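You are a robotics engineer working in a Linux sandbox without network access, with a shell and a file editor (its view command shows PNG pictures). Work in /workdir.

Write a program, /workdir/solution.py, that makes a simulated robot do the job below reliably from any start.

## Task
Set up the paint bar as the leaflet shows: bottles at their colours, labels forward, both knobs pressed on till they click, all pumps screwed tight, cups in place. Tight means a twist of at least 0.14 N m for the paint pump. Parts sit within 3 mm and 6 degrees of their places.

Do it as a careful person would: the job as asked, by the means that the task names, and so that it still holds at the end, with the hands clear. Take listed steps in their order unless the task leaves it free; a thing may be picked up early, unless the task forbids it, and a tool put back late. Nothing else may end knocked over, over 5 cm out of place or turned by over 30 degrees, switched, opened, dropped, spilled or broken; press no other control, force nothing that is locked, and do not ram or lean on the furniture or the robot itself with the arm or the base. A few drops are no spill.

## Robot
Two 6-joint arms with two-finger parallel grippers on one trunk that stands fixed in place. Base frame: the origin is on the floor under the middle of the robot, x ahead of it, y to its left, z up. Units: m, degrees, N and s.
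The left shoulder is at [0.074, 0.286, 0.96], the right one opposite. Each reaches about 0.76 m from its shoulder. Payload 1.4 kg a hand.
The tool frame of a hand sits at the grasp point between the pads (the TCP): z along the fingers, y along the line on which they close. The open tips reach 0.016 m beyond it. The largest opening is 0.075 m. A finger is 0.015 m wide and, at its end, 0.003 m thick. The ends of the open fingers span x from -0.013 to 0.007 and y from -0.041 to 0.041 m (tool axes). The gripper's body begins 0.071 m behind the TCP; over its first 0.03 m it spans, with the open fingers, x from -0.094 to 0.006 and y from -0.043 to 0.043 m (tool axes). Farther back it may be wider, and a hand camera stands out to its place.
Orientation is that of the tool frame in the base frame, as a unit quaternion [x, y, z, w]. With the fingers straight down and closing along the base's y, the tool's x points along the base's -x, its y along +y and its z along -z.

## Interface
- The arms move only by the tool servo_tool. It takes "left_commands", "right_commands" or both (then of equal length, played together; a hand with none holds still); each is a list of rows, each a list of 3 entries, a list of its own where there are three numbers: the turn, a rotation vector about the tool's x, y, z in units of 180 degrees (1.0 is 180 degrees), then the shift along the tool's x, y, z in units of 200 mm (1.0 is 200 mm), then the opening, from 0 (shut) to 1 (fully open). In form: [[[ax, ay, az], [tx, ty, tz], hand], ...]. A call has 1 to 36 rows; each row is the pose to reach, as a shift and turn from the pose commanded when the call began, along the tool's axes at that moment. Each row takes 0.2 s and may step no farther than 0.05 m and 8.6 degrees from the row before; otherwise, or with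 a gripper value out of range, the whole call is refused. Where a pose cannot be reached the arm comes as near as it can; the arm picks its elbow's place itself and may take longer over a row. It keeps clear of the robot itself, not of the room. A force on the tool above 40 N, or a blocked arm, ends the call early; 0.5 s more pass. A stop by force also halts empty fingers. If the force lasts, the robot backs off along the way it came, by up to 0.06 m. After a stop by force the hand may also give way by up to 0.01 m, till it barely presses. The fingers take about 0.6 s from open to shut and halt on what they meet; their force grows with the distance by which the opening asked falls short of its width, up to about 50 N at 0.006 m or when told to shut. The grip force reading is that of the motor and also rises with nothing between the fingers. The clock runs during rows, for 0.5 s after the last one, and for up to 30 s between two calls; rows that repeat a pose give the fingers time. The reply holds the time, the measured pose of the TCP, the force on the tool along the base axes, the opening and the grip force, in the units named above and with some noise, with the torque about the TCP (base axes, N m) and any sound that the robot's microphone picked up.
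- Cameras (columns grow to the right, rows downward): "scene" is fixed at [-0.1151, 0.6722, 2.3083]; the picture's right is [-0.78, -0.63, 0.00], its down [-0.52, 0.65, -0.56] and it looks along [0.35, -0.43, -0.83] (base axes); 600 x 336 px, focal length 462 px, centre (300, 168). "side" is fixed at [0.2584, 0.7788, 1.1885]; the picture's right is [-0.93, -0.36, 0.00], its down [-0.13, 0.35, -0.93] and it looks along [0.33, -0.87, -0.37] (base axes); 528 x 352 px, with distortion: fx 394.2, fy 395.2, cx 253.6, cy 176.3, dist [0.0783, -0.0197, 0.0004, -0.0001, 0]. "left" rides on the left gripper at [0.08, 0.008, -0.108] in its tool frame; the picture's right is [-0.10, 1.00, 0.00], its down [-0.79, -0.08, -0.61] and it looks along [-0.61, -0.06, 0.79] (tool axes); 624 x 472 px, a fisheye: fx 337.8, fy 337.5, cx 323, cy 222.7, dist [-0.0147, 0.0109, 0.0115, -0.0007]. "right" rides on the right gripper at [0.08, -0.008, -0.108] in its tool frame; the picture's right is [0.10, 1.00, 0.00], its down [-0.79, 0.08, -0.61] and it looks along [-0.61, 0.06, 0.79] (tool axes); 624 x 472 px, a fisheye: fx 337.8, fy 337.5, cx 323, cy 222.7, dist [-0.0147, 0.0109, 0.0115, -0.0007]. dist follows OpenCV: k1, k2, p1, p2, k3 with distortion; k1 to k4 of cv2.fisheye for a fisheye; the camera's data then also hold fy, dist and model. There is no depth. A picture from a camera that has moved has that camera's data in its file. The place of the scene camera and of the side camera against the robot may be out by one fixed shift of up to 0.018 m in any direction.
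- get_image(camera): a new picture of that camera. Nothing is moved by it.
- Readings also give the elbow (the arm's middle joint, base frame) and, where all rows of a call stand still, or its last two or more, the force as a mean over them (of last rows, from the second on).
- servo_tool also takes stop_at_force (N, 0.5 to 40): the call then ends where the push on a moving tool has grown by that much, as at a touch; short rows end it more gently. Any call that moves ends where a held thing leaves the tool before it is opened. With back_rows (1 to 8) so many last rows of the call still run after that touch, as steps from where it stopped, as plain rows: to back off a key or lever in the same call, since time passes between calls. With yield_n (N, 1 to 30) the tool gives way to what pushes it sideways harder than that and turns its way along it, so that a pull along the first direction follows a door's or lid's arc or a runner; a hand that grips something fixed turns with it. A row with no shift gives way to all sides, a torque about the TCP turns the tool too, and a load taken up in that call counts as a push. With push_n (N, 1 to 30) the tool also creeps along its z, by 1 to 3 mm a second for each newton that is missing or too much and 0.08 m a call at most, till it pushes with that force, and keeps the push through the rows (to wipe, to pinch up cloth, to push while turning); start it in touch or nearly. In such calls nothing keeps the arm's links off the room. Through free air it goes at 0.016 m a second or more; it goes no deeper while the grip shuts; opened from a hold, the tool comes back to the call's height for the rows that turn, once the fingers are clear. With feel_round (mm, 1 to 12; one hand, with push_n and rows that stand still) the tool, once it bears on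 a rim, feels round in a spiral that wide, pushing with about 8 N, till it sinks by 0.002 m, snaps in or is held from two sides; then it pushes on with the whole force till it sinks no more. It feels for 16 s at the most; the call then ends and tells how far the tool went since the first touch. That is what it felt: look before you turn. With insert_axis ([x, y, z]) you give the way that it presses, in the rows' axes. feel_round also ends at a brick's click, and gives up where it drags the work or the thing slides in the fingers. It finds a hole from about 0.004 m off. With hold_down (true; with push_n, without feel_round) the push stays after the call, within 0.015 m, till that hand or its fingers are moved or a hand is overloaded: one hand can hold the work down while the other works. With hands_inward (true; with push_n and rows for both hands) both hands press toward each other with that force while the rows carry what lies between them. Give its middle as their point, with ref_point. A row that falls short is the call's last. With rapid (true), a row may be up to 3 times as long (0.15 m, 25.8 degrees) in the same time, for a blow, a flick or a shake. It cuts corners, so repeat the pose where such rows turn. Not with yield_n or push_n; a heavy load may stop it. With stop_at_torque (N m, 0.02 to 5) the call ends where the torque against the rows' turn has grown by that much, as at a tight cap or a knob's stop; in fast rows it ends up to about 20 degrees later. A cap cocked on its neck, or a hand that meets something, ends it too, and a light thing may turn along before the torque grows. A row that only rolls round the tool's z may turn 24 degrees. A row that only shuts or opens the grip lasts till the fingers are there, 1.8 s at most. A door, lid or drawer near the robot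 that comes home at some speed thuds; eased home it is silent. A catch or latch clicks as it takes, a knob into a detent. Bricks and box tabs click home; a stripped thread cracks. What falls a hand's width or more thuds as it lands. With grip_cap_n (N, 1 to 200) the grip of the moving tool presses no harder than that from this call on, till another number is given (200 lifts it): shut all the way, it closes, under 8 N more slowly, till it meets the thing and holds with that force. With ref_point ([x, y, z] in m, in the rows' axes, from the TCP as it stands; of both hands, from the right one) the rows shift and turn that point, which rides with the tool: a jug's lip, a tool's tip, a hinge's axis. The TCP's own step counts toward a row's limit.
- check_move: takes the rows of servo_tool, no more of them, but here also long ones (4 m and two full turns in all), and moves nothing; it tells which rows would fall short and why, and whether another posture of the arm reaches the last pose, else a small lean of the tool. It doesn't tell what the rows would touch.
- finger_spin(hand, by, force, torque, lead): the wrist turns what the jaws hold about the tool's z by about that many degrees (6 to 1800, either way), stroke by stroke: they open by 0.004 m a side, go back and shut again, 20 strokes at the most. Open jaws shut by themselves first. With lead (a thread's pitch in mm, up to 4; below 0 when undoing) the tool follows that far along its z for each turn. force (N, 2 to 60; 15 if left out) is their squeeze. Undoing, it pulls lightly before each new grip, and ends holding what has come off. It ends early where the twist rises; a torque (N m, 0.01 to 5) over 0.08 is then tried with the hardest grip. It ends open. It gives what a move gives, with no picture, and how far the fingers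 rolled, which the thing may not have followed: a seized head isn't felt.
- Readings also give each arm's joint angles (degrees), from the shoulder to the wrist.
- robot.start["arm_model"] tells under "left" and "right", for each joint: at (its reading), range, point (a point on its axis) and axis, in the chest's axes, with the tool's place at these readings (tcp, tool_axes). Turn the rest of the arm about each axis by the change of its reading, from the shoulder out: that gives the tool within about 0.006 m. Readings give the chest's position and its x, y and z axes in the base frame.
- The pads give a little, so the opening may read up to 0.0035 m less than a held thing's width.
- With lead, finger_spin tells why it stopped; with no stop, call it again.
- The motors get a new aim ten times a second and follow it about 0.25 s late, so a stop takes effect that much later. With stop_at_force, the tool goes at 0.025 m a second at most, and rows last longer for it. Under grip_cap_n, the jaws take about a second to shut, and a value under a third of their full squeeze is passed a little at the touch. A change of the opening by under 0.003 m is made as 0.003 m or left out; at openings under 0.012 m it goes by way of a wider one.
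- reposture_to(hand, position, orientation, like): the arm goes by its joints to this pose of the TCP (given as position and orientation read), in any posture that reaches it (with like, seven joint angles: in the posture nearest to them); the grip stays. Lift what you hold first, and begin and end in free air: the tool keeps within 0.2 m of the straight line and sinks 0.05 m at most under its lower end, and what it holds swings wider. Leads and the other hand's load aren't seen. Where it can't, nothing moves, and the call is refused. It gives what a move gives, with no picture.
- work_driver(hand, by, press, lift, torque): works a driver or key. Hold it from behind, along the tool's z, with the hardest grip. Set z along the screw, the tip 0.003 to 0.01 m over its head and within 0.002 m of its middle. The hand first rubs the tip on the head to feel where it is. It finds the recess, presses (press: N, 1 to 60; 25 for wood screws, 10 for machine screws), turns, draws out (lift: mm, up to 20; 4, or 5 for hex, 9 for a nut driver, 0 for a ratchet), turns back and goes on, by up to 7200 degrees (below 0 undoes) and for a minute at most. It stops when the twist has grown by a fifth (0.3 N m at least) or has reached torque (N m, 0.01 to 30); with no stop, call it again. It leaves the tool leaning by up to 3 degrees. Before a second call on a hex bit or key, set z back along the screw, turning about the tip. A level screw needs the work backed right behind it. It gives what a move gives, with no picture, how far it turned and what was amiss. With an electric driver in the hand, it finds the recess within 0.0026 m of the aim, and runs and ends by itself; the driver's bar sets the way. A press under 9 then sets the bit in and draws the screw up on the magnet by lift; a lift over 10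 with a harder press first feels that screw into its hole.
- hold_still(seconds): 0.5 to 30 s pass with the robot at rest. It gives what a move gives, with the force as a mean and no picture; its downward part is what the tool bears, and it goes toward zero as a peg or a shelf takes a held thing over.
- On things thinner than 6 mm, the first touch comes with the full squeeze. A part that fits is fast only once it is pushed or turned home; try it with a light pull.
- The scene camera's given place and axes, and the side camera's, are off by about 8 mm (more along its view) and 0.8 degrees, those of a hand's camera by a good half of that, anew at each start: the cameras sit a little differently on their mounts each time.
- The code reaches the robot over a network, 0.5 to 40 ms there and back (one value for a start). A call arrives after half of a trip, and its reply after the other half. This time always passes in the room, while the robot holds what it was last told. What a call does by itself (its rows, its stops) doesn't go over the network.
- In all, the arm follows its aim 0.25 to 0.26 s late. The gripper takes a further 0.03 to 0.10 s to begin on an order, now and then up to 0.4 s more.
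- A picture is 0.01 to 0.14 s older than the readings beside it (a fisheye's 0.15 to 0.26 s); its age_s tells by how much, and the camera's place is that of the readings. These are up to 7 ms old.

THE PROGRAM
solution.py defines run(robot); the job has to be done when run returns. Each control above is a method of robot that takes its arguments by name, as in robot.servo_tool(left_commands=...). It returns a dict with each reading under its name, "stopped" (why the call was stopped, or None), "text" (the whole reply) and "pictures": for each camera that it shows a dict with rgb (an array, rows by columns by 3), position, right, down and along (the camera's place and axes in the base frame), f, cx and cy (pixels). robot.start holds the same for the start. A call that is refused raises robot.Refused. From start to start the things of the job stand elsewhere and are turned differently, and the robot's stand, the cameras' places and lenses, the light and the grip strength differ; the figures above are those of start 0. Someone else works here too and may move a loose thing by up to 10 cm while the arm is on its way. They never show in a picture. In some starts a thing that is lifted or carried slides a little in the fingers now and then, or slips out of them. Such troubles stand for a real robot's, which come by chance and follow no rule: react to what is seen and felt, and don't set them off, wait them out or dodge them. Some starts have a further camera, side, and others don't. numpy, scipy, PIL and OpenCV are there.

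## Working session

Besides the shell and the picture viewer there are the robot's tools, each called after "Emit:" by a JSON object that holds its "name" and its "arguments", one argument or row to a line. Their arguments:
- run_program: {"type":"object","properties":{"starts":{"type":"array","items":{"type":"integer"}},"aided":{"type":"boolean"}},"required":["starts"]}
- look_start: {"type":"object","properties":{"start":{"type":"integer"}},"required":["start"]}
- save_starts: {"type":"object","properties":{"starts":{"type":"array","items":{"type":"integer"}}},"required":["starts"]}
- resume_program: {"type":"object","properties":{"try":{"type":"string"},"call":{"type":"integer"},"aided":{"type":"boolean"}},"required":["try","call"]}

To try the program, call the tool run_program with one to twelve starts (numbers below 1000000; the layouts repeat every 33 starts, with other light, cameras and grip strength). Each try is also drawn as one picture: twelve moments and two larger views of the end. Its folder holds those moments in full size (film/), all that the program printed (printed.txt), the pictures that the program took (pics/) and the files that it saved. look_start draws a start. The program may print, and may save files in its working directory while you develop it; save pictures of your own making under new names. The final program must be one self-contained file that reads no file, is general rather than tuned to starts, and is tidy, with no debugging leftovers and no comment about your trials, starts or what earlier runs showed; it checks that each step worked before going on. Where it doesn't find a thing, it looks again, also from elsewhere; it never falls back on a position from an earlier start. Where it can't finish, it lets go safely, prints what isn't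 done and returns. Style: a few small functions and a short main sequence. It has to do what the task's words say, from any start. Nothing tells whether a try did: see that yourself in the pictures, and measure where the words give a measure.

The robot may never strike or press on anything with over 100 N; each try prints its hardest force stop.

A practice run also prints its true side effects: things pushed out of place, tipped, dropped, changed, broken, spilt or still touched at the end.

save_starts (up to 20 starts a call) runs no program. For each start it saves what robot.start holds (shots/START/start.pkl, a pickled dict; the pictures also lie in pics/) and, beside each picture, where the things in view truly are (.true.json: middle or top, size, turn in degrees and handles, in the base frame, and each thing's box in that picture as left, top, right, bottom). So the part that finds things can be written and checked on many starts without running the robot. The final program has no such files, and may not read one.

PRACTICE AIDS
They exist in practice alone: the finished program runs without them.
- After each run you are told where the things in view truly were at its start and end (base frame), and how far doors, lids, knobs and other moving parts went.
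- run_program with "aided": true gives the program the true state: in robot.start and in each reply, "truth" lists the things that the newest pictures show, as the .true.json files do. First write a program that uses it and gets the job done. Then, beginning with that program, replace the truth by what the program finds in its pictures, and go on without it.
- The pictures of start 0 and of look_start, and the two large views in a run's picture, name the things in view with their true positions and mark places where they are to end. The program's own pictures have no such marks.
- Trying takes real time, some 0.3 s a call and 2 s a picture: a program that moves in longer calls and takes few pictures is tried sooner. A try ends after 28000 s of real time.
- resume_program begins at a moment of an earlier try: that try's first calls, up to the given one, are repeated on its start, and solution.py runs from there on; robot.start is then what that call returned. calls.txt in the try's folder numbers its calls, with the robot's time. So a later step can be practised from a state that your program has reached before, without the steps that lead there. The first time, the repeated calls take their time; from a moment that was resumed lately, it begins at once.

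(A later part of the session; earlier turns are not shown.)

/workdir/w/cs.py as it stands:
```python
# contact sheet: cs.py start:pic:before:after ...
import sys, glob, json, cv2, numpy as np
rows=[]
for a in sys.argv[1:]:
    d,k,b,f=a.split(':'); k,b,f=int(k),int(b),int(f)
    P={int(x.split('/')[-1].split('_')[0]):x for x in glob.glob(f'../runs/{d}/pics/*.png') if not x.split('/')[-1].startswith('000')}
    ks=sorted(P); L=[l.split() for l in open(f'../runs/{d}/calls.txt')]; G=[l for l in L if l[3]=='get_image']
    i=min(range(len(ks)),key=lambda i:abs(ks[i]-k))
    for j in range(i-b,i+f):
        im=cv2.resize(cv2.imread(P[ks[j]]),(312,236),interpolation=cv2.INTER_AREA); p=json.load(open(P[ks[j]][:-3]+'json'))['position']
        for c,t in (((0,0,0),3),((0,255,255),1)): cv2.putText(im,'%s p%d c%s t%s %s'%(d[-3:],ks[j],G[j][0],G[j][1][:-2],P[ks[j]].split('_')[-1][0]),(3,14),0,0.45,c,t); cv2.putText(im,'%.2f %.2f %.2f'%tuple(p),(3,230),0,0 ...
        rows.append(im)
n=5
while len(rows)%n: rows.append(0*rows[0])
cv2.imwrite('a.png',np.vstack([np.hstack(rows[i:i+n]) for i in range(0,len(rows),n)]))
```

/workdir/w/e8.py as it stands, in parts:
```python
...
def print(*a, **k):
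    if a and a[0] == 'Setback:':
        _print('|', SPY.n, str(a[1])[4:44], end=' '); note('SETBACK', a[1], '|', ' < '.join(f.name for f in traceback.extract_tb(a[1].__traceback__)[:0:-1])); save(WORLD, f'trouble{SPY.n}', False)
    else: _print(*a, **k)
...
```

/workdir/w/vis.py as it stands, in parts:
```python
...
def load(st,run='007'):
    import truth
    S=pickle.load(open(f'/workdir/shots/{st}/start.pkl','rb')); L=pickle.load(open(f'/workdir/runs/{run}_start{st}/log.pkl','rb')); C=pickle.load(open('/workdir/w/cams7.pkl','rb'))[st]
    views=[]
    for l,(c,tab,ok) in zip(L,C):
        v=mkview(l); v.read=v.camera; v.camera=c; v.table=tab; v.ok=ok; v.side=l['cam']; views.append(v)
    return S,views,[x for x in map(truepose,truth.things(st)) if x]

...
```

Emit:
{"name": "run_program", "arguments": {
  "starts": [150,151,152,153,154,155,156,157,158,181],
  "aided": false
}}

```text
start 150: the program ran to its end; ended at 1903 s after 1348 calls; force stops 0; side effects: none; picture: runs/037_start150/film.png
truly, at the start (base frame, m): paint bar base middle [0.444, -0.053, 0.816], turned -160.0 degrees; white paint bottle middle [0.576, 0.295, 0.814], turned 176.0 degrees; portion cup middle [0.42, 0.35, 0.762], turned 80.0 degrees; yellow paint bottle middle [0.485, 0.275, 0.814], turned -94.0 degrees; portion cup middle [0.41, 0.283, 0.762], turned -90.0 degrees; red paint bottle middle [0.575, 0.363, 0.814], turned -87.0 degrees; portion cup middle [0.34, 0.363, 0.762], turned -90.0 degrees; blue paint bottle middle [0.485, 0.363, 0.814], turned -96.0 degrees; portion cup middle [0.312, 0.262, 0.762], turned 22.0 degrees; neck plate middle [0.459, -0.247, 0.758], turned 3.0 degrees; cup rail middle [0.46, 0.187, 0.754], turned 0.0 degrees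; paint pump middle [0.32, -0.389, 0.751], turned -77.0 degrees; paint pump middle [0.434, -0.411, 0.823], turned 3.0 degrees; paint pump middle [0.52, -0.443, 0.761], turned -152.0 degrees; paint pump middle [0.577, -0.33, 0.762], turned -142.0 degrees; post knob middle [0.311, -0.332, 0.755], turned -19.0 degrees
truly, at the end (base frame, m): paint bar base middle [0.41, -0.031, 0.816], turned -90.0 degrees; white paint bottle middle [0.44, 0.068, 0.816], turned -91.0 degrees; portion cup middle [0.383, -0.13, 0.778], turned 5.0 degrees; yellow paint bottle middle [0.441, 0.002, 0.816], turned -88.0 degrees; portion cup middle [0.383, -0.064, 0.778], turned -151.0 degrees; red paint bottle middle [0.441, -0.064, 0.816], turned -89.0 degrees; portion cup middle [0.383, 0.0, 0.778], turned 144.0 degrees; blue paint bottle middle [0.442, -0.13, 0.816], turned -91.0 degrees; portion cup middle [0.382, 0.067, 0.778], turned -31.0 degrees; neck plate middle [0.44, -0.031, 0.861], turned 90.0 degrees; cup rail middle [0.382, -0.032, 0.766], turned -90.0 degrees; paint pump middle [0.441, -0.003, 0.842], turned 8.0 degrees; paint pump middle [0.445, 0.067, 0.842], turned 74.0 degrees; paint pump middle [0.443, -0.069, 0.847], turned 27.0 degrees; paint pump middle [0.437, -0.127, 0.842], turned -123.0 degrees; post knob middle [0.442, -0.174, 0.881], turned -124.0 degrees
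The paint bar is set up.

start 151: the program ran to its end; ended at 3800 s after 2314 calls; force stops 0; side effects: pb rail on the floor; picture: runs/037_start151/film.png
truly, at the start (base frame, m): paint bar base middle [0.502, -0.093, 0.816], turned 18.0 degrees; white paint bottle middle [0.625, 0.225, 0.814], turned -85.0 degrees; portion cup middle [0.448, 0.296, 0.762], turned 176.0 degrees; yellow paint bottle middle [0.535, 0.225, 0.814], turned -94.0 degrees; portion cup middle [0.46, 0.233, 0.762], turned -90.0 degrees; red paint bottle middle [0.625, 0.313, 0.814], turned -87.0 degrees; portion cup middle [0.39, 0.313, 0.762], turned -90.0 degrees; blue paint bottle middle [0.535, 0.313, 0.814], turned -96.0 degrees; portion cup middle [0.367, 0.228, 0.762], turned -169.0 degrees; neck plate middle [0.502, -0.32, 0.758], turned -2.0 degrees; cup rail middle [0.477, 0.117, 0.754], turned 21.0 degrees; paint pump middle [0.354, -0.551, 0.755], turned -104.0 degrees; paint pump middle [0.458, -0.419, 0.761], turned 70.0 degrees; paint pump middle [0.544, -0.443, 0.761], turned 2.0 degrees; paint pump middle [0.653, -0.445, 0.77], turned -92.0 degrees; post knob middle [0.394, -0.385, 0.761], turned -92.0 degrees
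truly, at the end (base frame, m): paint bar base middle [0.4, -0.092, 0.816], turned -90.0 degrees; white paint bottle middle [0.432, 0.007, 0.816], turned -92.0 degrees; portion cup middle [0.448, 0.296, 0.762], turned 176.0 degrees; yellow paint bottle middle [0.432, -0.059, 0.816], turned -92.0 degrees; portion cup middle [0.46, 0.233, 0.762], turned -90.0 degrees; red paint bottle middle [0.431, -0.125, 0.816], turned -92.0 degrees; portion cup middle [0.39, 0.313, 0.762], turned -90.0 degrees; blue paint bottle middle [0.431, -0.191, 0.816], turned -92.0 degrees; portion cup middle [0.367, 0.228, 0.762], turned -169.0 degrees; neck plate middle [0.431, -0.092, 0.861], turned 90.0 degrees; cup rail middle [0.395, 1.146, 0.008], turned 81.0 degrees; paint pump middle [0.435, 0.002, 0.842], turned 34.0 degrees; paint pump middle [0.434, -0.054, 0.842], turned 158.0 degrees; paint pump middle [0.433, -0.12, 0.842], turned 163.0 degrees; paint pump middle [0.426, -0.191, 0.842], turned -95.0 degrees; post knob middle [0.432, 0.051, 0.881], turned 27.0 degrees
Setback: the right arm has met something
Setback: no rail is to be seen
Setback: no rail is to be seen
Setback: no rail is to be seen
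Setback: no rail is to be seen
Setback: no rail is to be seen
Setback: no rail is to be seen
Setback: no rail is to be seen
Setback: no rail is to be seen
Setback: no rail is to be seen
Not done: rail, cup, cup, cup, cup

start 152: the program ran to its end; ended at 2215 s after 1593 calls; force stops 0; side effects: none; picture: runs/037_start152/film.png
truly, at the start (base frame, m): paint bar base middle [0.54, -0.034, 0.816], turned -93.0 degrees; white paint bottle middle [0.64, 0.267, 0.814], turned 0.0 degrees; portion cup middle [0.46, 0.363, 0.762], turned -90.0 degrees; yellow paint bottle middle [0.535, 0.275, 0.814], turned -94.0 degrees; portion cup middle [0.46, 0.283, 0.762], turned -90.0 degrees; red paint bottle middle [0.625, 0.363, 0.814], turned -87.0 degrees; portion cup middle [0.39, 0.363, 0.762], turned -90.0 degrees; blue paint bottle middle [0.518, 0.351, 0.814], turned 0.0 degrees; portion cup middle [0.39, 0.283, 0.762], turned -90.0 degrees; neck plate middle [0.511, -0.248, 0.758], turned 0.0 degrees; cup rail middle [0.51, 0.187, 0.754], turned 0.0 degrees; paint pump middle [0.407, -0.41, 0.823], turned 0.0 degrees; paint pump middle [0.479, -0.41, 0.823], turned 0.0 degrees; paint pump middle [0.532, -0.447, 0.761], turned 145.0 degrees; paint pump middle [0.7, -0.389, 0.756], turned 14.0 degrees; post knob middle [0.357, -0.356, 0.755], turned -56.0 degrees
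truly, at the end (base frame, m): paint bar base middle [0.4, -0.033, 0.816], turned -90.0 degrees; white paint bottle middle [0.431, 0.066, 0.816], turned -91.0 degrees; portion cup middle [0.375, -0.132, 0.778], turned -177.0 degrees; yellow paint bottle middle [0.431, 0.0, 0.816], turned -91.0 degrees; portion cup middle [0.373, -0.066, 0.778], turned -129.0 degrees; red paint bottle middle [0.432, -0.066, 0.816], turned -91.0 degrees; portion cup middle [0.372, 0.0, 0.778], turned -166.0 degrees; blue paint bottle middle [0.432, -0.132, 0.816], turned -91.0 degrees; portion cup middle [0.372, 0.066, 0.778], turned -152.0 degrees; neck plate middle [0.432, -0.032, 0.861], turned 90.0 degrees; cup rail middle [0.373, -0.033, 0.766], turned -90.0 degrees; paint pump middle [0.435, 0.064, 0.842], turned 65.0 degrees; paint pump middle [0.429, -0.005, 0.842], turned -18.0 degrees; paint pump middle [0.433, -0.061, 0.842], turned 165.0 degrees; paint pump middle [0.432, -0.127, 0.842], turned -177.0 degrees; post knob middle [0.432, -0.176, 0.881], turned -98.0 degrees
Setback: the left arm was stopped in row 9 (left hand): the held thing left the tool; the commanded pose is now the measured one
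Setback: the right arm was stopped in row 5 (right hand): the held thing left the tool; the commanded pose is now the measured one
The paint bar is set up.

start 153: the program ran to its end; ended at 1886 s after 1377 calls; force stops 0; side effects: none; picture: runs/037_start153/film.png
truly, at the start (base frame, m): paint bar base middle [0.562, 0.024, 0.816], turned -92.0 degrees; white paint bottle middle [0.616, 0.309, 0.814], turned -171.0 degrees; portion cup middle [0.46, 0.413, 0.762], turned -90.0 degrees; yellow paint bottle middle [0.535, 0.325, 0.814], turned -94.0 degrees; portion cup middle [0.46, 0.333, 0.762], turned -90.0 degrees; red paint bottle middle [0.715, 0.374, 0.808], turned -93.0 degrees; portion cup middle [0.373, 0.443, 0.762], turned -65.0 degrees; blue paint bottle middle [0.563, 0.423, 0.814], turned -74.0 degrees; portion cup middle [0.371, 0.301, 0.762], turned 149.0 degrees; neck plate middle [0.509, -0.206, 0.758], turned 2.0 degrees; cup rail middle [0.51, 0.237, 0.754], turned 0.0 degrees; paint pump middle [0.419, -0.408, 0.755], turned -8.0 degrees; paint pump middle [0.484, -0.369, 0.823], turned 2.0 degrees; paint pump middle [0.556, -0.366, 0.823], turned 2.0 degrees; paint pump middle [0.677, -0.322, 0.762], turned -102.0 degrees; post knob middle [0.364, -0.287, 0.755], turned -44.0 degrees
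truly, at the end (base frame, m): paint bar base middle [0.401, 0.019, 0.816], turned -89.0 degrees; white paint bottle middle [0.431, 0.118, 0.816], turned -91.0 degrees; portion cup middle [0.374, -0.015, 0.778], turned 179.0 degrees; yellow paint bottle middle [0.431, 0.052, 0.816], turned -91.0 degrees; portion cup middle [0.375, -0.079, 0.778], turned -130.0 degrees; red paint bottle middle [0.432, -0.014, 0.816], turned -91.0 degrees; portion cup middle [0.374, 0.051, 0.778], turned -144.0 degrees; blue paint bottle middle [0.433, -0.08, 0.816], turned -91.0 degrees; portion cup middle [0.371, 0.118, 0.778], turned 111.0 degrees; neck plate middle [0.431, 0.018, 0.861], turned 91.0 degrees; cup rail middle [0.373, 0.019, 0.766], turned -89.0 degrees; paint pump middle [0.434, -0.009, 0.842], turned 162.0 degrees; paint pump middle [0.436, 0.118, 0.842], turned 93.0 degrees; paint pump middle [0.437, 0.051, 0.842], turned 83.0 degrees; paint pump middle [0.428, -0.079, 0.842], turned -102.0 degrees; post knob middle [0.43, 0.162, 0.881], turned 151.0 degrees
The paint bar is set up.

start 154: the program ran to its end; ended at 2769 s after 2002 calls; force stops 0; side effects: none; picture: runs/037_start154/film.png
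truly, at the start (base frame, m): paint bar base middle [0.543, -0.079, 0.816], turned -86.0 degrees; white paint bottle middle [0.718, 0.222, 0.808], turned 26.0 degrees; portion cup middle [0.46, 0.313, 0.762], turned -90.0 degrees; yellow paint bottle middle [0.533, 0.215, 0.814], turned -154.0 degrees; portion cup middle [0.46, 0.233, 0.762], turned -90.0 degrees; red paint bottle middle [0.625, 0.313, 0.814], turned -87.0 degrees; portion cup middle [0.403, 0.304, 0.762], turned -169.0 degrees; blue paint bottle middle [0.535, 0.313, 0.814], turned -96.0 degrees; portion cup middle [0.39, 0.233, 0.762], turned -90.0 degrees; neck plate middle [0.522, -0.312, 0.758], turned -2.0 degrees; cup rail middle [0.51, 0.137, 0.754], turned 0.0 degrees; paint pump middle [0.385, -0.431, 0.758], turned -158.0 degrees; paint pump middle [0.5, -0.445, 0.761], turned -95.0 degrees; paint pump middle [0.573, -0.509, 0.761], turned -107.0 degrees; paint pump middle [0.641, -0.407, 0.761], turned -54.0 degrees; post knob middle [0.414, -0.377, 0.761], turned -92.0 degrees
truly, at the end (base frame, m): paint bar base middle [0.405, -0.084, 0.816], turned -90.0 degrees; white paint bottle middle [0.435, 0.015, 0.816], turned -91.0 degrees; portion cup middle [0.378, -0.183, 0.778], turned -73.0 degrees; yellow paint bottle middle [0.436, -0.051, 0.816], turned -91.0 degrees; portion cup middle [0.377, -0.118, 0.778], turned -150.0 degrees; red paint bottle middle [0.436, -0.117, 0.816], turned -91.0 degrees; portion cup middle [0.378, -0.052, 0.778], turned -175.0 degrees; blue paint bottle middle [0.436, -0.183, 0.816], turned -91.0 degrees; portion cup middle [0.376, 0.015, 0.778], turned -140.0 degrees; neck plate middle [0.436, -0.084, 0.861], turned 90.0 degrees; cup rail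 middle [0.377, -0.085, 0.766], turned -90.0 degrees; paint pump middle [0.437, -0.046, 0.842], turned 163.0 degrees; paint pump middle [0.434, 0.02, 0.842], turned -167.0 degrees; paint pump middle [0.431, -0.182, 0.842], turned -95.0 degrees; paint pump middle [0.438, -0.112, 0.842], turned 154.0 degrees; post knob middle [0.435, 0.059, 0.881], turned 47.0 degrees
Setback: the knob does not sit in its seat
Setback: the knob does not sit in its seat
Setback: the fingers do not get round the pump
Setback: the cup does not sit in its seat
Setback: the cup was wedged at a slant
The paint bar is set up.

start 155: the program ran to its end; ended at 2017 s after 1485 calls; force stops 0; side effects: none; picture: runs/037_start155/film.png
truly, at the start (base frame, m): paint bar base middle [0.495, -0.129, 0.816], turned 0.0 degrees; white paint bottle middle [0.625, 0.225, 0.814], turned -85.0 degrees; portion cup middle [0.468, 0.344, 0.762], turned 84.0 degrees; yellow paint bottle middle [0.535, 0.225, 0.814], turned -94.0 degrees; portion cup middle [0.456, 0.219, 0.762], turned 46.0 degrees; red paint bottle middle [0.625, 0.293, 0.814], turned -98.0 degrees; portion cup middle [0.409, 0.295, 0.762], turned -59.0 degrees; blue paint bottle middle [0.536, 0.329, 0.814], turned 50.0 degrees; portion cup middle [0.381, 0.206, 0.762], turned -22.0 degrees; neck plate middle [0.511, -0.298, 0.758], turned 0.0 degrees; cup rail middle [0.51, 0.137, 0.754], turned 0.0 degrees; paint pump middle [0.407, -0.43, 0.76], turned -103.0 degrees; paint pump middle [0.485, -0.515, 0.761], turned -127.0 degrees; paint pump middle [0.552, -0.4, 0.761], turned 167.0 degrees; paint pump middle [0.691, -0.453, 0.758], turned 107.0 degrees; post knob middle [0.359, -0.353, 0.755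], turned 164.0 degrees
truly, at the end (base frame, m): paint bar base middle [0.401, -0.08, 0.816], turned -91.0 degrees; white paint bottle middle [0.433, 0.018, 0.816], turned -92.0 degrees; portion cup middle [0.371, -0.178, 0.778], turned 95.0 degrees; yellow paint bottle middle [0.432, -0.048, 0.816], turned -92.0 degrees; portion cup middle [0.372, -0.113, 0.778], turned 5.0 degrees; red paint bottle middle [0.431, -0.114, 0.816], turned -92.0 degrees; portion cup middle [0.373, -0.046, 0.778], turned -118.0 degrees; blue paint bottle middle [0.43, -0.18, 0.816], turned -92.0 degrees; portion cup middle [0.375, 0.02, 0.778], turned -36.0 degrees; neck plate middle [0.431, -0.081, 0.861], turned 89.0 degrees; cup rail middle [0.373, -0.079, 0.766], turned 89.0 degrees; paint pump middle [0.434, -0.043, 0.842], turned 152.0 degrees; paint pump middle [0.433, -0.109, 0.842], turned 162.0 degrees; paint pump middle [0.431, 0.023, 0.842], turned -168.0 degrees; paint pump middle [0.425, -0.179, 0.842], turned -101.0 degrees; post knob middle [0.433, 0.062, 0.881], turned 164.0 degrees
The paint bar is set up.

start 156: the program ran to its end; ended at 2377 s after 1678 calls; force stops 0; side effects: none; picture: runs/037_start156/film.png
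truly, at the start (base frame, m): paint bar base middle [0.551, -0.039, 0.816], turned -88.0 degrees; white paint bottle middle [0.62, 0.276, 0.814], turned -84.0 degrees; portion cup middle [0.452, 0.36, 0.762], turned -89.0 degrees; yellow paint bottle middle [0.53, 0.274, 0.814], turned -93.0 degrees; portion cup middle [0.455, 0.28, 0.762], turned -89.0 degrees; red paint bottle middle [0.722, 0.351, 0.808], turned -37.0 degrees; portion cup middle [0.382, 0.358, 0.762], turned -89.0 degrees; blue paint bottle middle [0.557, 0.37, 0.814], turned -36.0 degrees; portion cup middle [0.385, 0.278, 0.762], turned -89.0 degrees; neck plate middle [0.498, -0.268, 0.758], turned -1.0 degrees; cup rail middle [0.507, 0.185, 0.754], turned 1.0 degrees; paint pump middle [0.371, -0.465, 0.756], turned 47.0 degrees; paint pump middle [0.463, -0.388, 0.761], turned -71.0 degrees; paint pump middle [0.534, -0.431, 0.823], turned -1.0 degrees; paint pump middle [0.59, -0.35, 0.758], turned 125.0 degrees; post knob middle [0.437, -0.328, 0.755], turned -97.0 degrees
truly, at the end (base frame, m): paint bar base middle [0.411, -0.041, 0.816], turned -90.0 degrees; white paint bottle middle [0.442, 0.058, 0.816], turned -92.0 degrees; portion cup middle [0.383, -0.14, 0.778], turned -67.0 degrees; yellow paint bottle middle [0.442, -0.008, 0.816], turned -92.0 degrees; portion cup middle [0.383, -0.074, 0.778], turned -148.0 degrees; red paint bottle middle [0.442, -0.074, 0.816], turned -92.0 degrees; portion cup middle [0.383, -0.008, 0.778], turned -157.0 degrees; blue paint bottle middle [0.441, -0.14, 0.816], turned -92.0 degrees; portion cup middle [0.383, 0.058, 0.778], turned -124.0 degrees; neck plate middle [0.442, -0.042, 0.861], turned 90.0 degrees; cup rail middle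 [0.383, -0.041, 0.766], turned -90.0 degrees; paint pump middle [0.445, -0.07, 0.842], turned 136.0 degrees; paint pump middle [0.438, -0.005, 0.842], turned -129.0 degrees; paint pump middle [0.446, 0.056, 0.842], turned 64.0 degrees; paint pump middle [0.436, -0.139, 0.842], turned -96.0 degrees; post knob middle [0.442, 0.102, 0.881], turned 138.0 degrees
Setback: the knob does not sit in its seat
Setback: the left arm was stopped in row 8 (left hand): the held thing left the tool; the commanded pose is now the measured one
The paint bar is set up.

start 157: the program ran to its end; ended at 2004 s after 1379 calls; force stops 0; side effects: none; picture: runs/037_start157/film.png
truly, at the start (base frame, m): paint bar base middle [0.547, 0.019, 0.816], turned -88.0 degrees; white paint bottle middle [0.625, 0.325, 0.814], turned -85.0 degrees; portion cup middle [0.46, 0.413, 0.762], turned -90.0 degrees; yellow paint bottle middle [0.535, 0.325, 0.814], turned -94.0 degrees; portion cup middle [0.46, 0.333, 0.762], turned -90.0 degrees; red paint bottle middle [0.706, 0.392, 0.808], turned -160.0 degrees; portion cup middle [0.367, 0.441, 0.762], turned 13.0 degrees; blue paint bottle middle [0.535, 0.413, 0.814], turned -96.0 degrees; portion cup middle [0.39, 0.333, 0.762], turned -90.0 degrees; neck plate middle [0.511, -0.198, 0.758], turned 0.0 degrees; cup rail middle [0.51, 0.237, 0.754], turned 0.0 degrees; paint pump middle [0.401, -0.411, 0.758], turned -91.0 degrees; paint pump middle [0.479, -0.36, 0.823], turned 0.0 degrees; paint pump middle [0.551, -0.36, 0.823], turned 0.0 degrees; paint pump middle [0.635, -0.314, 0.761], turned 179.0 degrees; post knob middle [0.45, -0.295, 0.755], turned -133.0 degrees
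truly, at the end (base frame, m): paint bar base middle [0.409, 0.022, 0.816], turned -91.0 degrees; white paint bottle middle [0.442, 0.121, 0.816], turned -92.0 degrees; portion cup middle [0.379, -0.076, 0.778], turned -164.0 degrees; yellow paint bottle middle [0.441, 0.055, 0.816], turned -92.0 degrees; portion cup middle [0.381, -0.009, 0.778], turned -141.0 degrees; red paint bottle middle [0.44, -0.011, 0.816], turned -92.0 degrees; portion cup middle [0.382, 0.056, 0.778], turned -36.0 degrees; blue paint bottle middle [0.439, -0.077, 0.816], turned -92.0 degrees; portion cup middle [0.382, 0.122, 0.778], turned -138.0 degrees; neck plate middle [0.441, 0.021, 0.861], turned 89.0 degrees; cup rail middle [0.382, 0.023, 0.766], turned -91.0 degrees; paint pump middle [0.444, -0.008, 0.842], turned 130.0 degrees; paint pump middle [0.446, 0.119, 0.842], turned 67.0 degrees; paint pump middle [0.446, 0.053, 0.842], turned 70.0 degrees; paint pump middle [0.434, -0.076, 0.842], turned -107.0 degrees; post knob middle [0.439, -0.121, 0.881], turned -175.0 degrees
The paint bar is set up.

start 158: the program ran to its end; ended at 2310 s after 1649 calls; force stops 0; side effects: none; picture: runs/037_start158/film.png
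truly, at the start (base frame, m): paint bar base middle [0.557, -0.088, 0.816], turned -90.0 degrees; white paint bottle middle [0.625, 0.225, 0.814], turned -85.0 degrees; portion cup middle [0.46, 0.313, 0.762], turned -90.0 degrees; yellow paint bottle middle [0.535, 0.225, 0.814], turned -94.0 degrees; portion cup middle [0.46, 0.233, 0.762], turned -90.0 degrees; red paint bottle middle [0.625, 0.313, 0.814], turned -87.0 degrees; portion cup middle [0.361, 0.305, 0.762], turned -99.0 degrees; blue paint bottle middle [0.535, 0.313, 0.814], turned -96.0 degrees; portion cup middle [0.381, 0.204, 0.762], turned 115.0 degrees; neck plate middle [0.511, -0.298, 0.758], turned 0.0 degrees; cup rail middle [0.51, 0.137, 0.754], turned 0.0 degrees; paint pump middle [0.369, -0.408, 0.761], turned 72.0 degrees; paint pump middle [0.442, -0.486, 0.758], turned -73.0 degrees; paint pump middle [0.554, -0.404, 0.761], turned 54.0 degrees; paint pump middle [0.686, -0.462, 0.761], turned -39.0 degrees; post knob middle [0.369, -0.365, 0.755], turned -94.0 degrees
truly, at the end (base frame, m): paint bar base middle [0.404, -0.081, 0.816], turned -90.0 degrees; white paint bottle middle [0.436, 0.018, 0.816], turned -92.0 degrees; portion cup middle [0.377, -0.112, 0.778], turned -87.0 degrees; yellow paint bottle middle [0.435, -0.048, 0.816], turned -92.0 degrees; portion cup middle [0.376, -0.179, 0.778], turned -155.0 degrees; red paint bottle middle [0.435, -0.114, 0.816], turned -92.0 degrees; portion cup middle [0.376, 0.019, 0.778], turned -174.0 degrees; blue paint bottle middle [0.435, -0.18, 0.816], turned -92.0 degrees; portion cup middle [0.376, -0.047, 0.778], turned 77.0 degrees; neck plate middle [0.436, -0.081, 0.861], turned 90.0 degrees; cup rail middle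 [0.377, -0.08, 0.766], turned 90.0 degrees; paint pump middle [0.436, 0.024, 0.842], turned 180.0 degrees; paint pump middle [0.439, -0.044, 0.842], turned 135.0 degrees; paint pump middle [0.438, -0.109, 0.842], turned 153.0 degrees; paint pump middle [0.44, -0.179, 0.842], turned 94.0 degrees; post knob middle [0.436, 0.062, 0.881], turned -146.0 degrees
Setback: the right arm was stopped in row 9 (right hand): the held thing left the tool; the commanded pose is now the measured one
The paint bar is set up.

start 181: the program ran to its end; ended at 2369 s after 1705 calls; force stops 0; side effects: none; picture: runs/037_start181/film.png
truly, at the start (base frame, m): paint bar base middle [0.436, -0.119, 0.816], turned 170.0 degrees; white paint bottle middle [0.582, 0.192, 0.814], turned -84.0 degrees; portion cup middle [0.416, 0.278, 0.762], turned -89.0 degrees; yellow paint bottle middle [0.492, 0.191, 0.814], turned -93.0 degrees; portion cup middle [0.408, 0.171, 0.762], turned 39.0 degrees; red paint bottle middle [0.581, 0.28, 0.814], turned -86.0 degrees; portion cup middle [0.34, 0.292, 0.762], turned 24.0 degrees; blue paint bottle middle [0.491, 0.279, 0.814], turned -95.0 degrees; portion cup middle [0.303, 0.195, 0.76], turned 141.0 degrees; neck plate middle [0.468, -0.306, 0.758], turned -7.0 degrees; cup rail middle [0.469, 0.102, 0.754], turned 1.0 degrees; paint pump middle [0.345, -0.455, 0.823], turned -7.0 degrees; paint pump middle [0.409, -0.488, 0.758], turned -50.0 degrees; paint pump middle [0.495, -0.433, 0.761], turned -32.0 degrees; paint pump middle [0.641, -0.428, 0.758], turned 15.0 degrees; post knob middle [0.328, -0.368, 0.755], turned 98.0 degrees
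truly, at the end (base frame, m): paint bar base middle [0.462, -0.096, 0.816], turned -90.0 degrees; white paint bottle middle [0.493, 0.003, 0.816], turned -91.0 degrees; portion cup middle [0.435, -0.13, 0.778], turned -152.0 degrees; yellow paint bottle middle [0.493, -0.063, 0.816], turned -91.0 degrees; portion cup middle [0.435, -0.195, 0.778], turned 0.0 degrees; red paint bottle middle [0.493, -0.129, 0.816], turned -91.0 degrees; portion cup middle [0.434, -0.062, 0.778], turned -36.0 degrees; blue paint bottle middle [0.494, -0.195, 0.816], turned -91.0 degrees; portion cup middle [0.434, 0.004, 0.778], turned 109.0 degrees; neck plate middle [0.494, -0.097, 0.861], turned 90.0 degrees; cup rail middle [0.435, -0.096, 0.766], turned 90.0 degrees; paint pump middle [0.498, 0.004, 0.842], turned 104.0 degrees; paint pump middle [0.496, -0.059, 0.842], turned 149.0 degrees; paint pump middle [0.495, -0.124, 0.842], turned 159.0 degrees; paint pump middle [0.496, -0.191, 0.842], turned 152.0 degrees; post knob middle [0.494, -0.239, 0.881], turned -109.0 degrees
Setback: the fingers missed the cup
Setback: the cup is not where it was
Setback: the cup is not where it was
Setback: the cup is not where it was
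The paint bar is set up.
```

```bash
cd /workdir; cat w/t100.py; cat w/t101.py
```

```text
# surveys in a final-build run: long runs of (travel, pause, picture)
import sys, json, glob, numpy as np
for d in sys.argv[1:]:
    L=[l.split() for l in open(f'../runs/{d}/calls.txt')]
    P={int(f.split('/')[-1].split('_')[0]):f for f in glob.glob(f'../runs/{d}/pics/*.json') if not f.split('/')[-1].startswith('000')}
    ks=sorted(P); calls=[int(l[0]) for l in L if l[3]=='get_image']
    J=[json.load(open(P[k])) for k in ks]
    z=np.array([j['position'][2] for j in J]); out=[]; i=0
    while i<len(z):
        j=i
        while j<len(z) and z[j]>1.06: j+=1
        if j-i>=8: out.append('pic%d-%d(call%d,t%s)'%(ks[i],ks[j-1],calls[i] if i<len(calls) else -1,L[calls[i]-1][1] if i<len(calls) else ''))
        i=j+1
    print(d,len(ks),len(calls),ks[:3],out)
# approximate replay of an unaided try's pictures on a saved belief
from rs import *
import vis, sv
D='/workdir/runs/027_start103/pics/'
W=fresh(28,103,'knob5'); L,R=W.arms
def pic(n):
    f=glob.glob(D+f'{n:03d}_*.png')[0]; p=json.load(open(f[:-3]+'json')); p['rgb']=cv2.imread(f)[...,::-1].copy(); return W.arms['right' in f],p
def stand(n):
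    arm,p=pic(n); arm.joints.stand_at(inverse(arm.side,read_camera(p)@inv(arm.mount))); return arm,p
_snap=Arm.snap; CUR=[None]; Arm.snap=lambda s,picture=None:_snap(s,picture or CUR[0])
_m=World.match; F=[]
def m(s,v,t,slips=(0,)):
    b=t.pose; f=_m(s,v,t,slips); F.append((t,f,b)); m.v=v; return f
World.match=m; ims=[]; labels=[]
def look(n,*things,show=False):
    arm,CUR[0]=stand(n); F.clear(); W.look(arm,*things)
    k=1e3*apply(inv(W.base.pose),knob.middle)
    print(n,arm.side[0],' '.join('%s %.2f/%d%s(%.0f)'%(t.name[:3],f.support,f.count,'' if t.proved_by(f) else '!',1e3*norm(gap(b,f.pose)[3:])) for t,f,b in F if f.count and (t in things or t.parent)),'| knob',k.round(1),'local',(1e3*knob.local[:3,3]).round(1))
    if show:
        v=m.v; v.things=[(t.name,t.pose) for t in W.things]; v.camera=arm.camera.pose; ims.append(sv.show(v,None,1.25)); labels.append(str(n))
knob=[k for k in W.named('knob') if not k.parent][0]
W.base.loosen(W.base.play(4)); L.width=0.0; look(701,W.base); look(705,W.base); L.width=WIDEST; L.joints.stand_at(posture(L,*SURVEY[-1])); R.width=WIDEST
look(719,knob); look(722,knob); R.width=0.036; look(726,knob); look(730,knob)
R.width=0.0184; held=inv(R.pose)@knob.pose; held[1,3]=0; knob.put(R.joints,R.pose@held,knob.play(2)+spread(1,1)); R.load=knob
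look(735,knob); look(740,W.base,knob,show=True); look(746,W.base,knob); look(749,knob); stand(788)
knob.loosen(knob.play(1.5)); W.base.loosen(W.base.play(0.7))
for n in (786,788,792,794,801,803): look(n,W.base,knob,show=n<801)
sheet(ims,2,'a.png',labels)
for n in (788,794,890,914,754):
    arm,p=stand(n); print(n,deg(arm.joints.q).round(1),'room %.1f'%deg(arm.joints.room(arm.joints.q)),'bias',deg(arm.joints.bias).round(1),1e3*arm.pose[:3,3],arm.pose[:3,2].round(2), 'clear', [(t.name,round(1e3*clearance([(t.shape,t.pose)],*arm.balls()).min())) for t in W.things if clearance([(t.shape,t.pose)],*arm.balls()).min()<0.05], round(1e3*clearance([(TRUNK,np.eye(4))],*arm.balls()).min()))
print(deg(JOINT_MIN),deg(JOINT_MAX))
```

View /workdir/runs/037_start151/film.png

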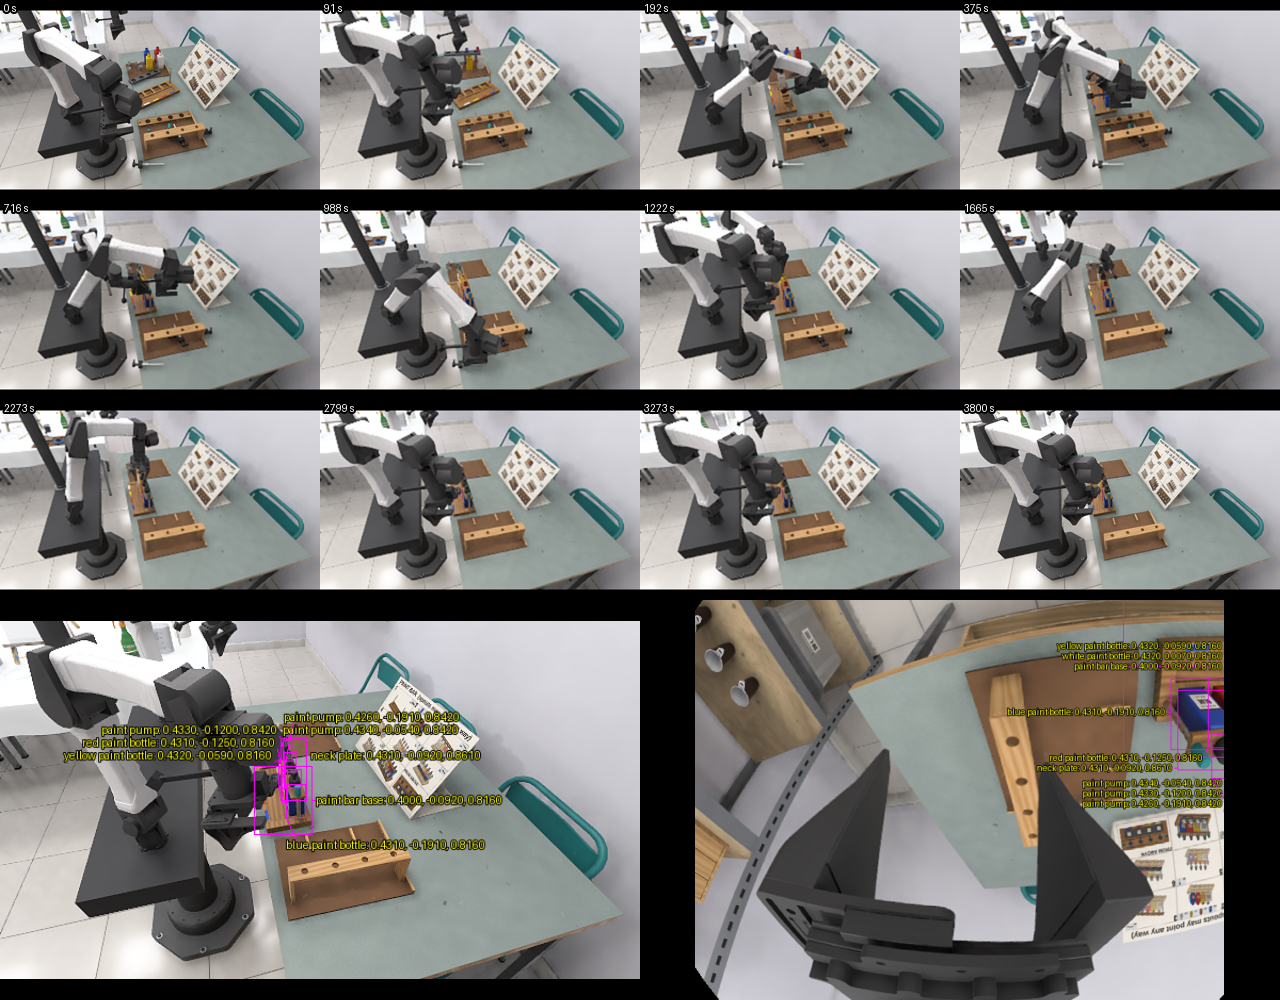

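```bash
cd /workdir/w; python t100.py 037_start151; python cs.py 037_start151:50:2:28; ls ../runs/037_start151/film
```

```text
037_start151 484 484 [6, 9, 13] ['pic6-58(call5,t6.1)', 'pic1367-1396(call1300,t2028.2)', 'pic1600-1633(call1530,t2372.7)', 'pic1701-1747(call1629,t2549.9)', 'pic1800-1831(call1727,t2728.8)', 'pic1899-1946(call1825,t2908.8)', 'pic2000-2047(call1925,t3093.7)', 'pic2100-2146(call2023,t3274.2)', 'pic2199-2233(call2121,t3453.4)', 'pic2298-2338(call2219,t3637.1)']
00_0s.png
01_91s.png
02_192s.png
03_375s.png
04_716s.png
05_988s.png
06_1222s.png
07_1665s.png
08_2273s.png
09_2799s.png
10_3273s.png
11_3800s.png
```

View /workdir/w/a.png

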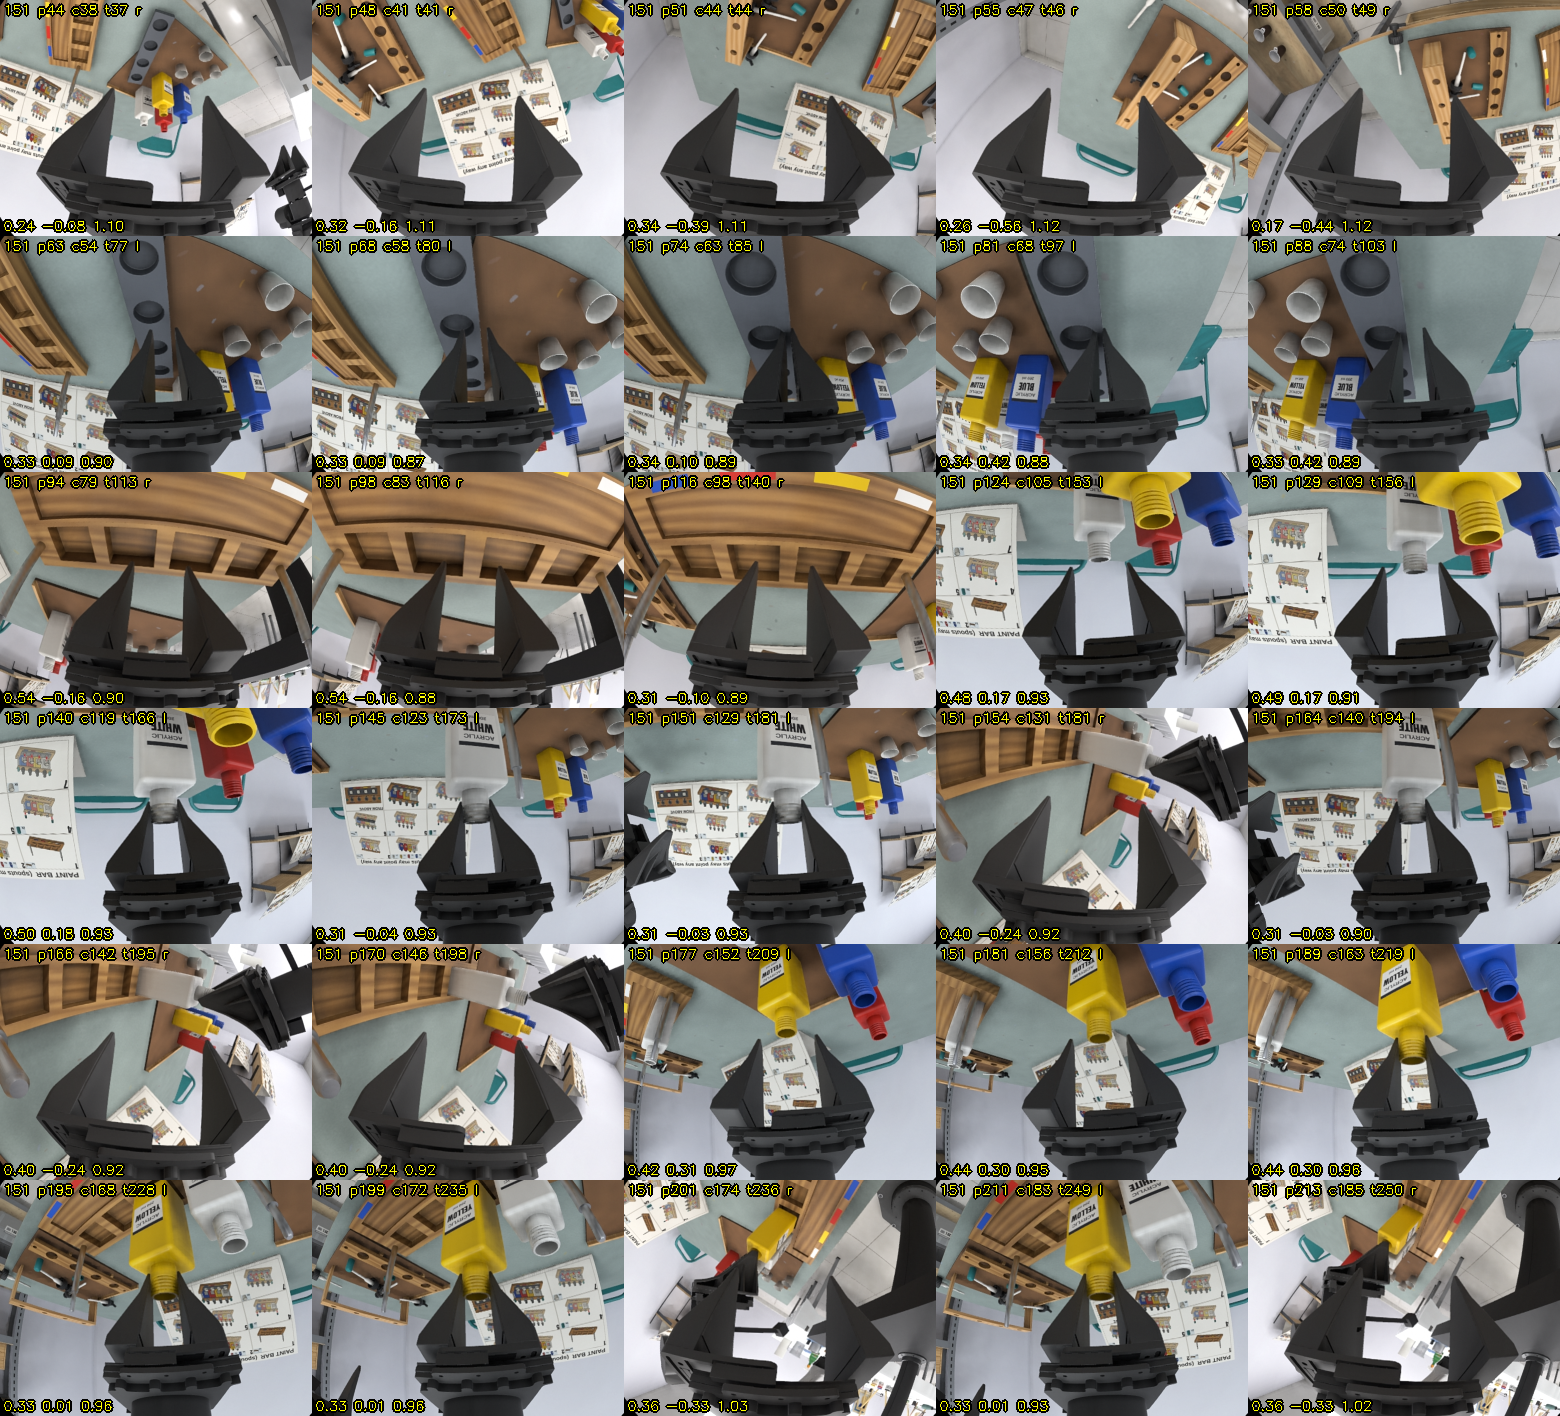

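```bash
cd /workdir/w; python cs.py 037_start151:1367:10:15; sed -n '1275,1302p' ../runs/037_start151/calls.txt
```

```text
1275 1996.0 s servo_tool
1276 1996.7 s servo_tool
1277 1996.8 s get_image
1278 1997.7 s servo_tool
1279 1997.7 s get_image
1280 1998.9 s servo_tool
1281 2000.7 s servo_tool
1282 2003.6 s servo_tool
1283 2004.6 s servo_tool
1284 2005.5 s servo_tool
1285 2006.2 s servo_tool
1286 2006.3 s get_image
1287 2007.2 s servo_tool
1288 2007.3 s get_image
1289 2008.4 s servo_tool
1290 2009.4 s servo_tool
1291 2010.5 s servo_tool
1292 2012.7 s servo_tool
1293 2013.4 s servo_tool
1294 2013.5 s get_image
1295 2017.1 s servo_tool
1296 2019.0 s servo_tool
1297 2025.3 s servo_tool
1298 2027.5 s servo_tool
1299 2028.2 s servo_tool
1300 2028.2 s get_image
1301 2031.0 s servo_tool
1302 2031.7 s servo_tool
```

View /workdir/w/a.png

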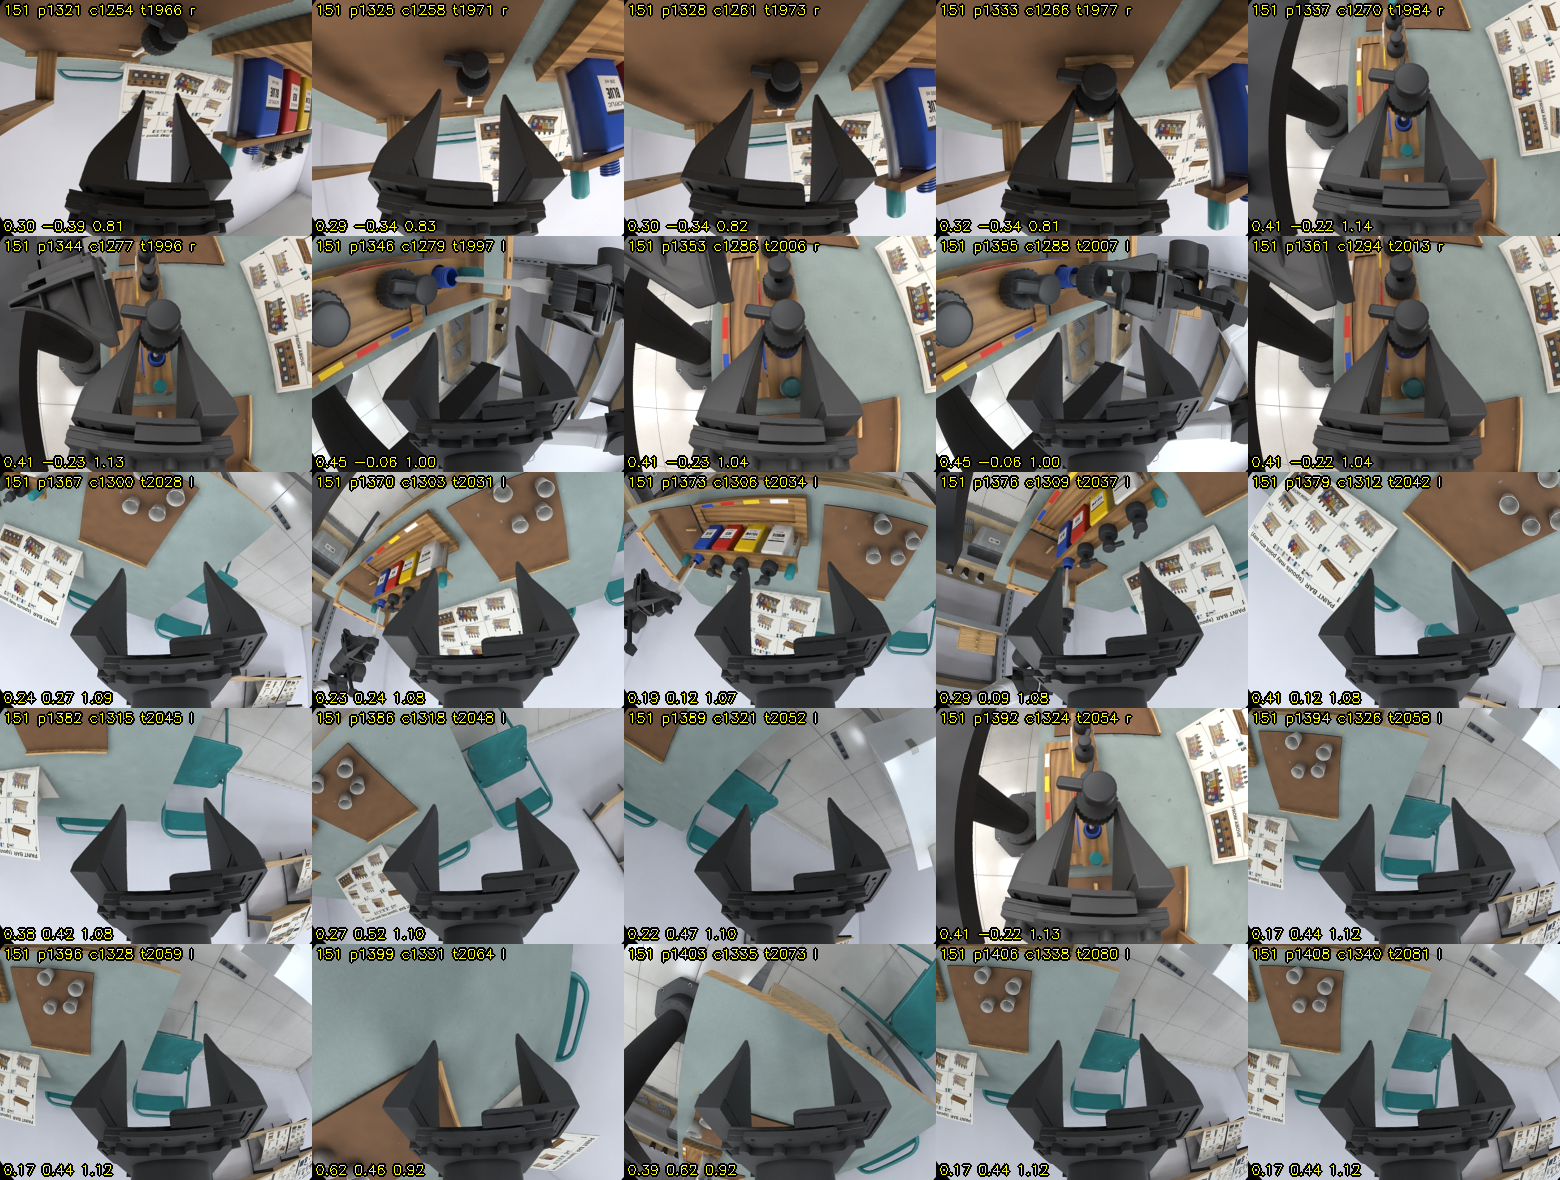

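```bash
cd /workdir/w; cat > t123.py <<'E'
# pictures of a try that show a spot: t123.py dir x y from to
import sys,glob,json,cv2,numpy as np
d=sys.argv[1]; c=np.array([float(sys.argv[2]),float(sys.argv[3]),0.75]); a,b=map(int,sys.argv[4:6])
P={int(x.split('/')[-1].split('_')[0]):x for x in glob.glob(f'../runs/{d}/pics/*.png') if not x.split('/')[-1].startswith('000')}
ks=sorted(P); G=[l.split() for l in open(f'../runs/{d}/calls.txt') if 'get_image' in l]; ims=[]
for k,g in zip(ks,G):
    p=json.load(open(P[k][:-3]+'json')); x=np.array([p['right'],p['down'],p['along']])@(c-p['position']); an=np.arctan2(np.hypot(*x[:2]),x[2]); px=np.array([p['cx'],p['cy']])+p['f']*an*x[:2]/np.hypot(*x[:2])
    if a<=k<=b and 15<px[0]<610 and 15<px[1]<(200 if 130<px[0]<520 else 330):
        im=cv2.copyMakeBorder(cv2.imread(P[k]),100,100,100,100,0); u,v=px.astype(int)+100; im=im[v-95:v+95,u-95:u+95].copy(); cv2.circle(im,(95,95),3,(0,0,255),1)
        for col,t in (((0,0,0),3),((0,255,255),1)): cv2.putText(im,'p%d c%s t%s'%(k,g[0],g[1][:-2]),(3,14),0,0.45,col,t)
        ims.append(im)
print(len(ims)); ims=ims[::1+len(ims)//49]
while len(ims)%8: ims.append(0*ims[0])
cv2.imwrite('a.png',np.vstack([np.hstack(ims[i:i+8]) for i in range(0,len(ims),8)]))
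E
python t123.py 037_start151 0.44 0.41 60 1380
```

```text
26
```

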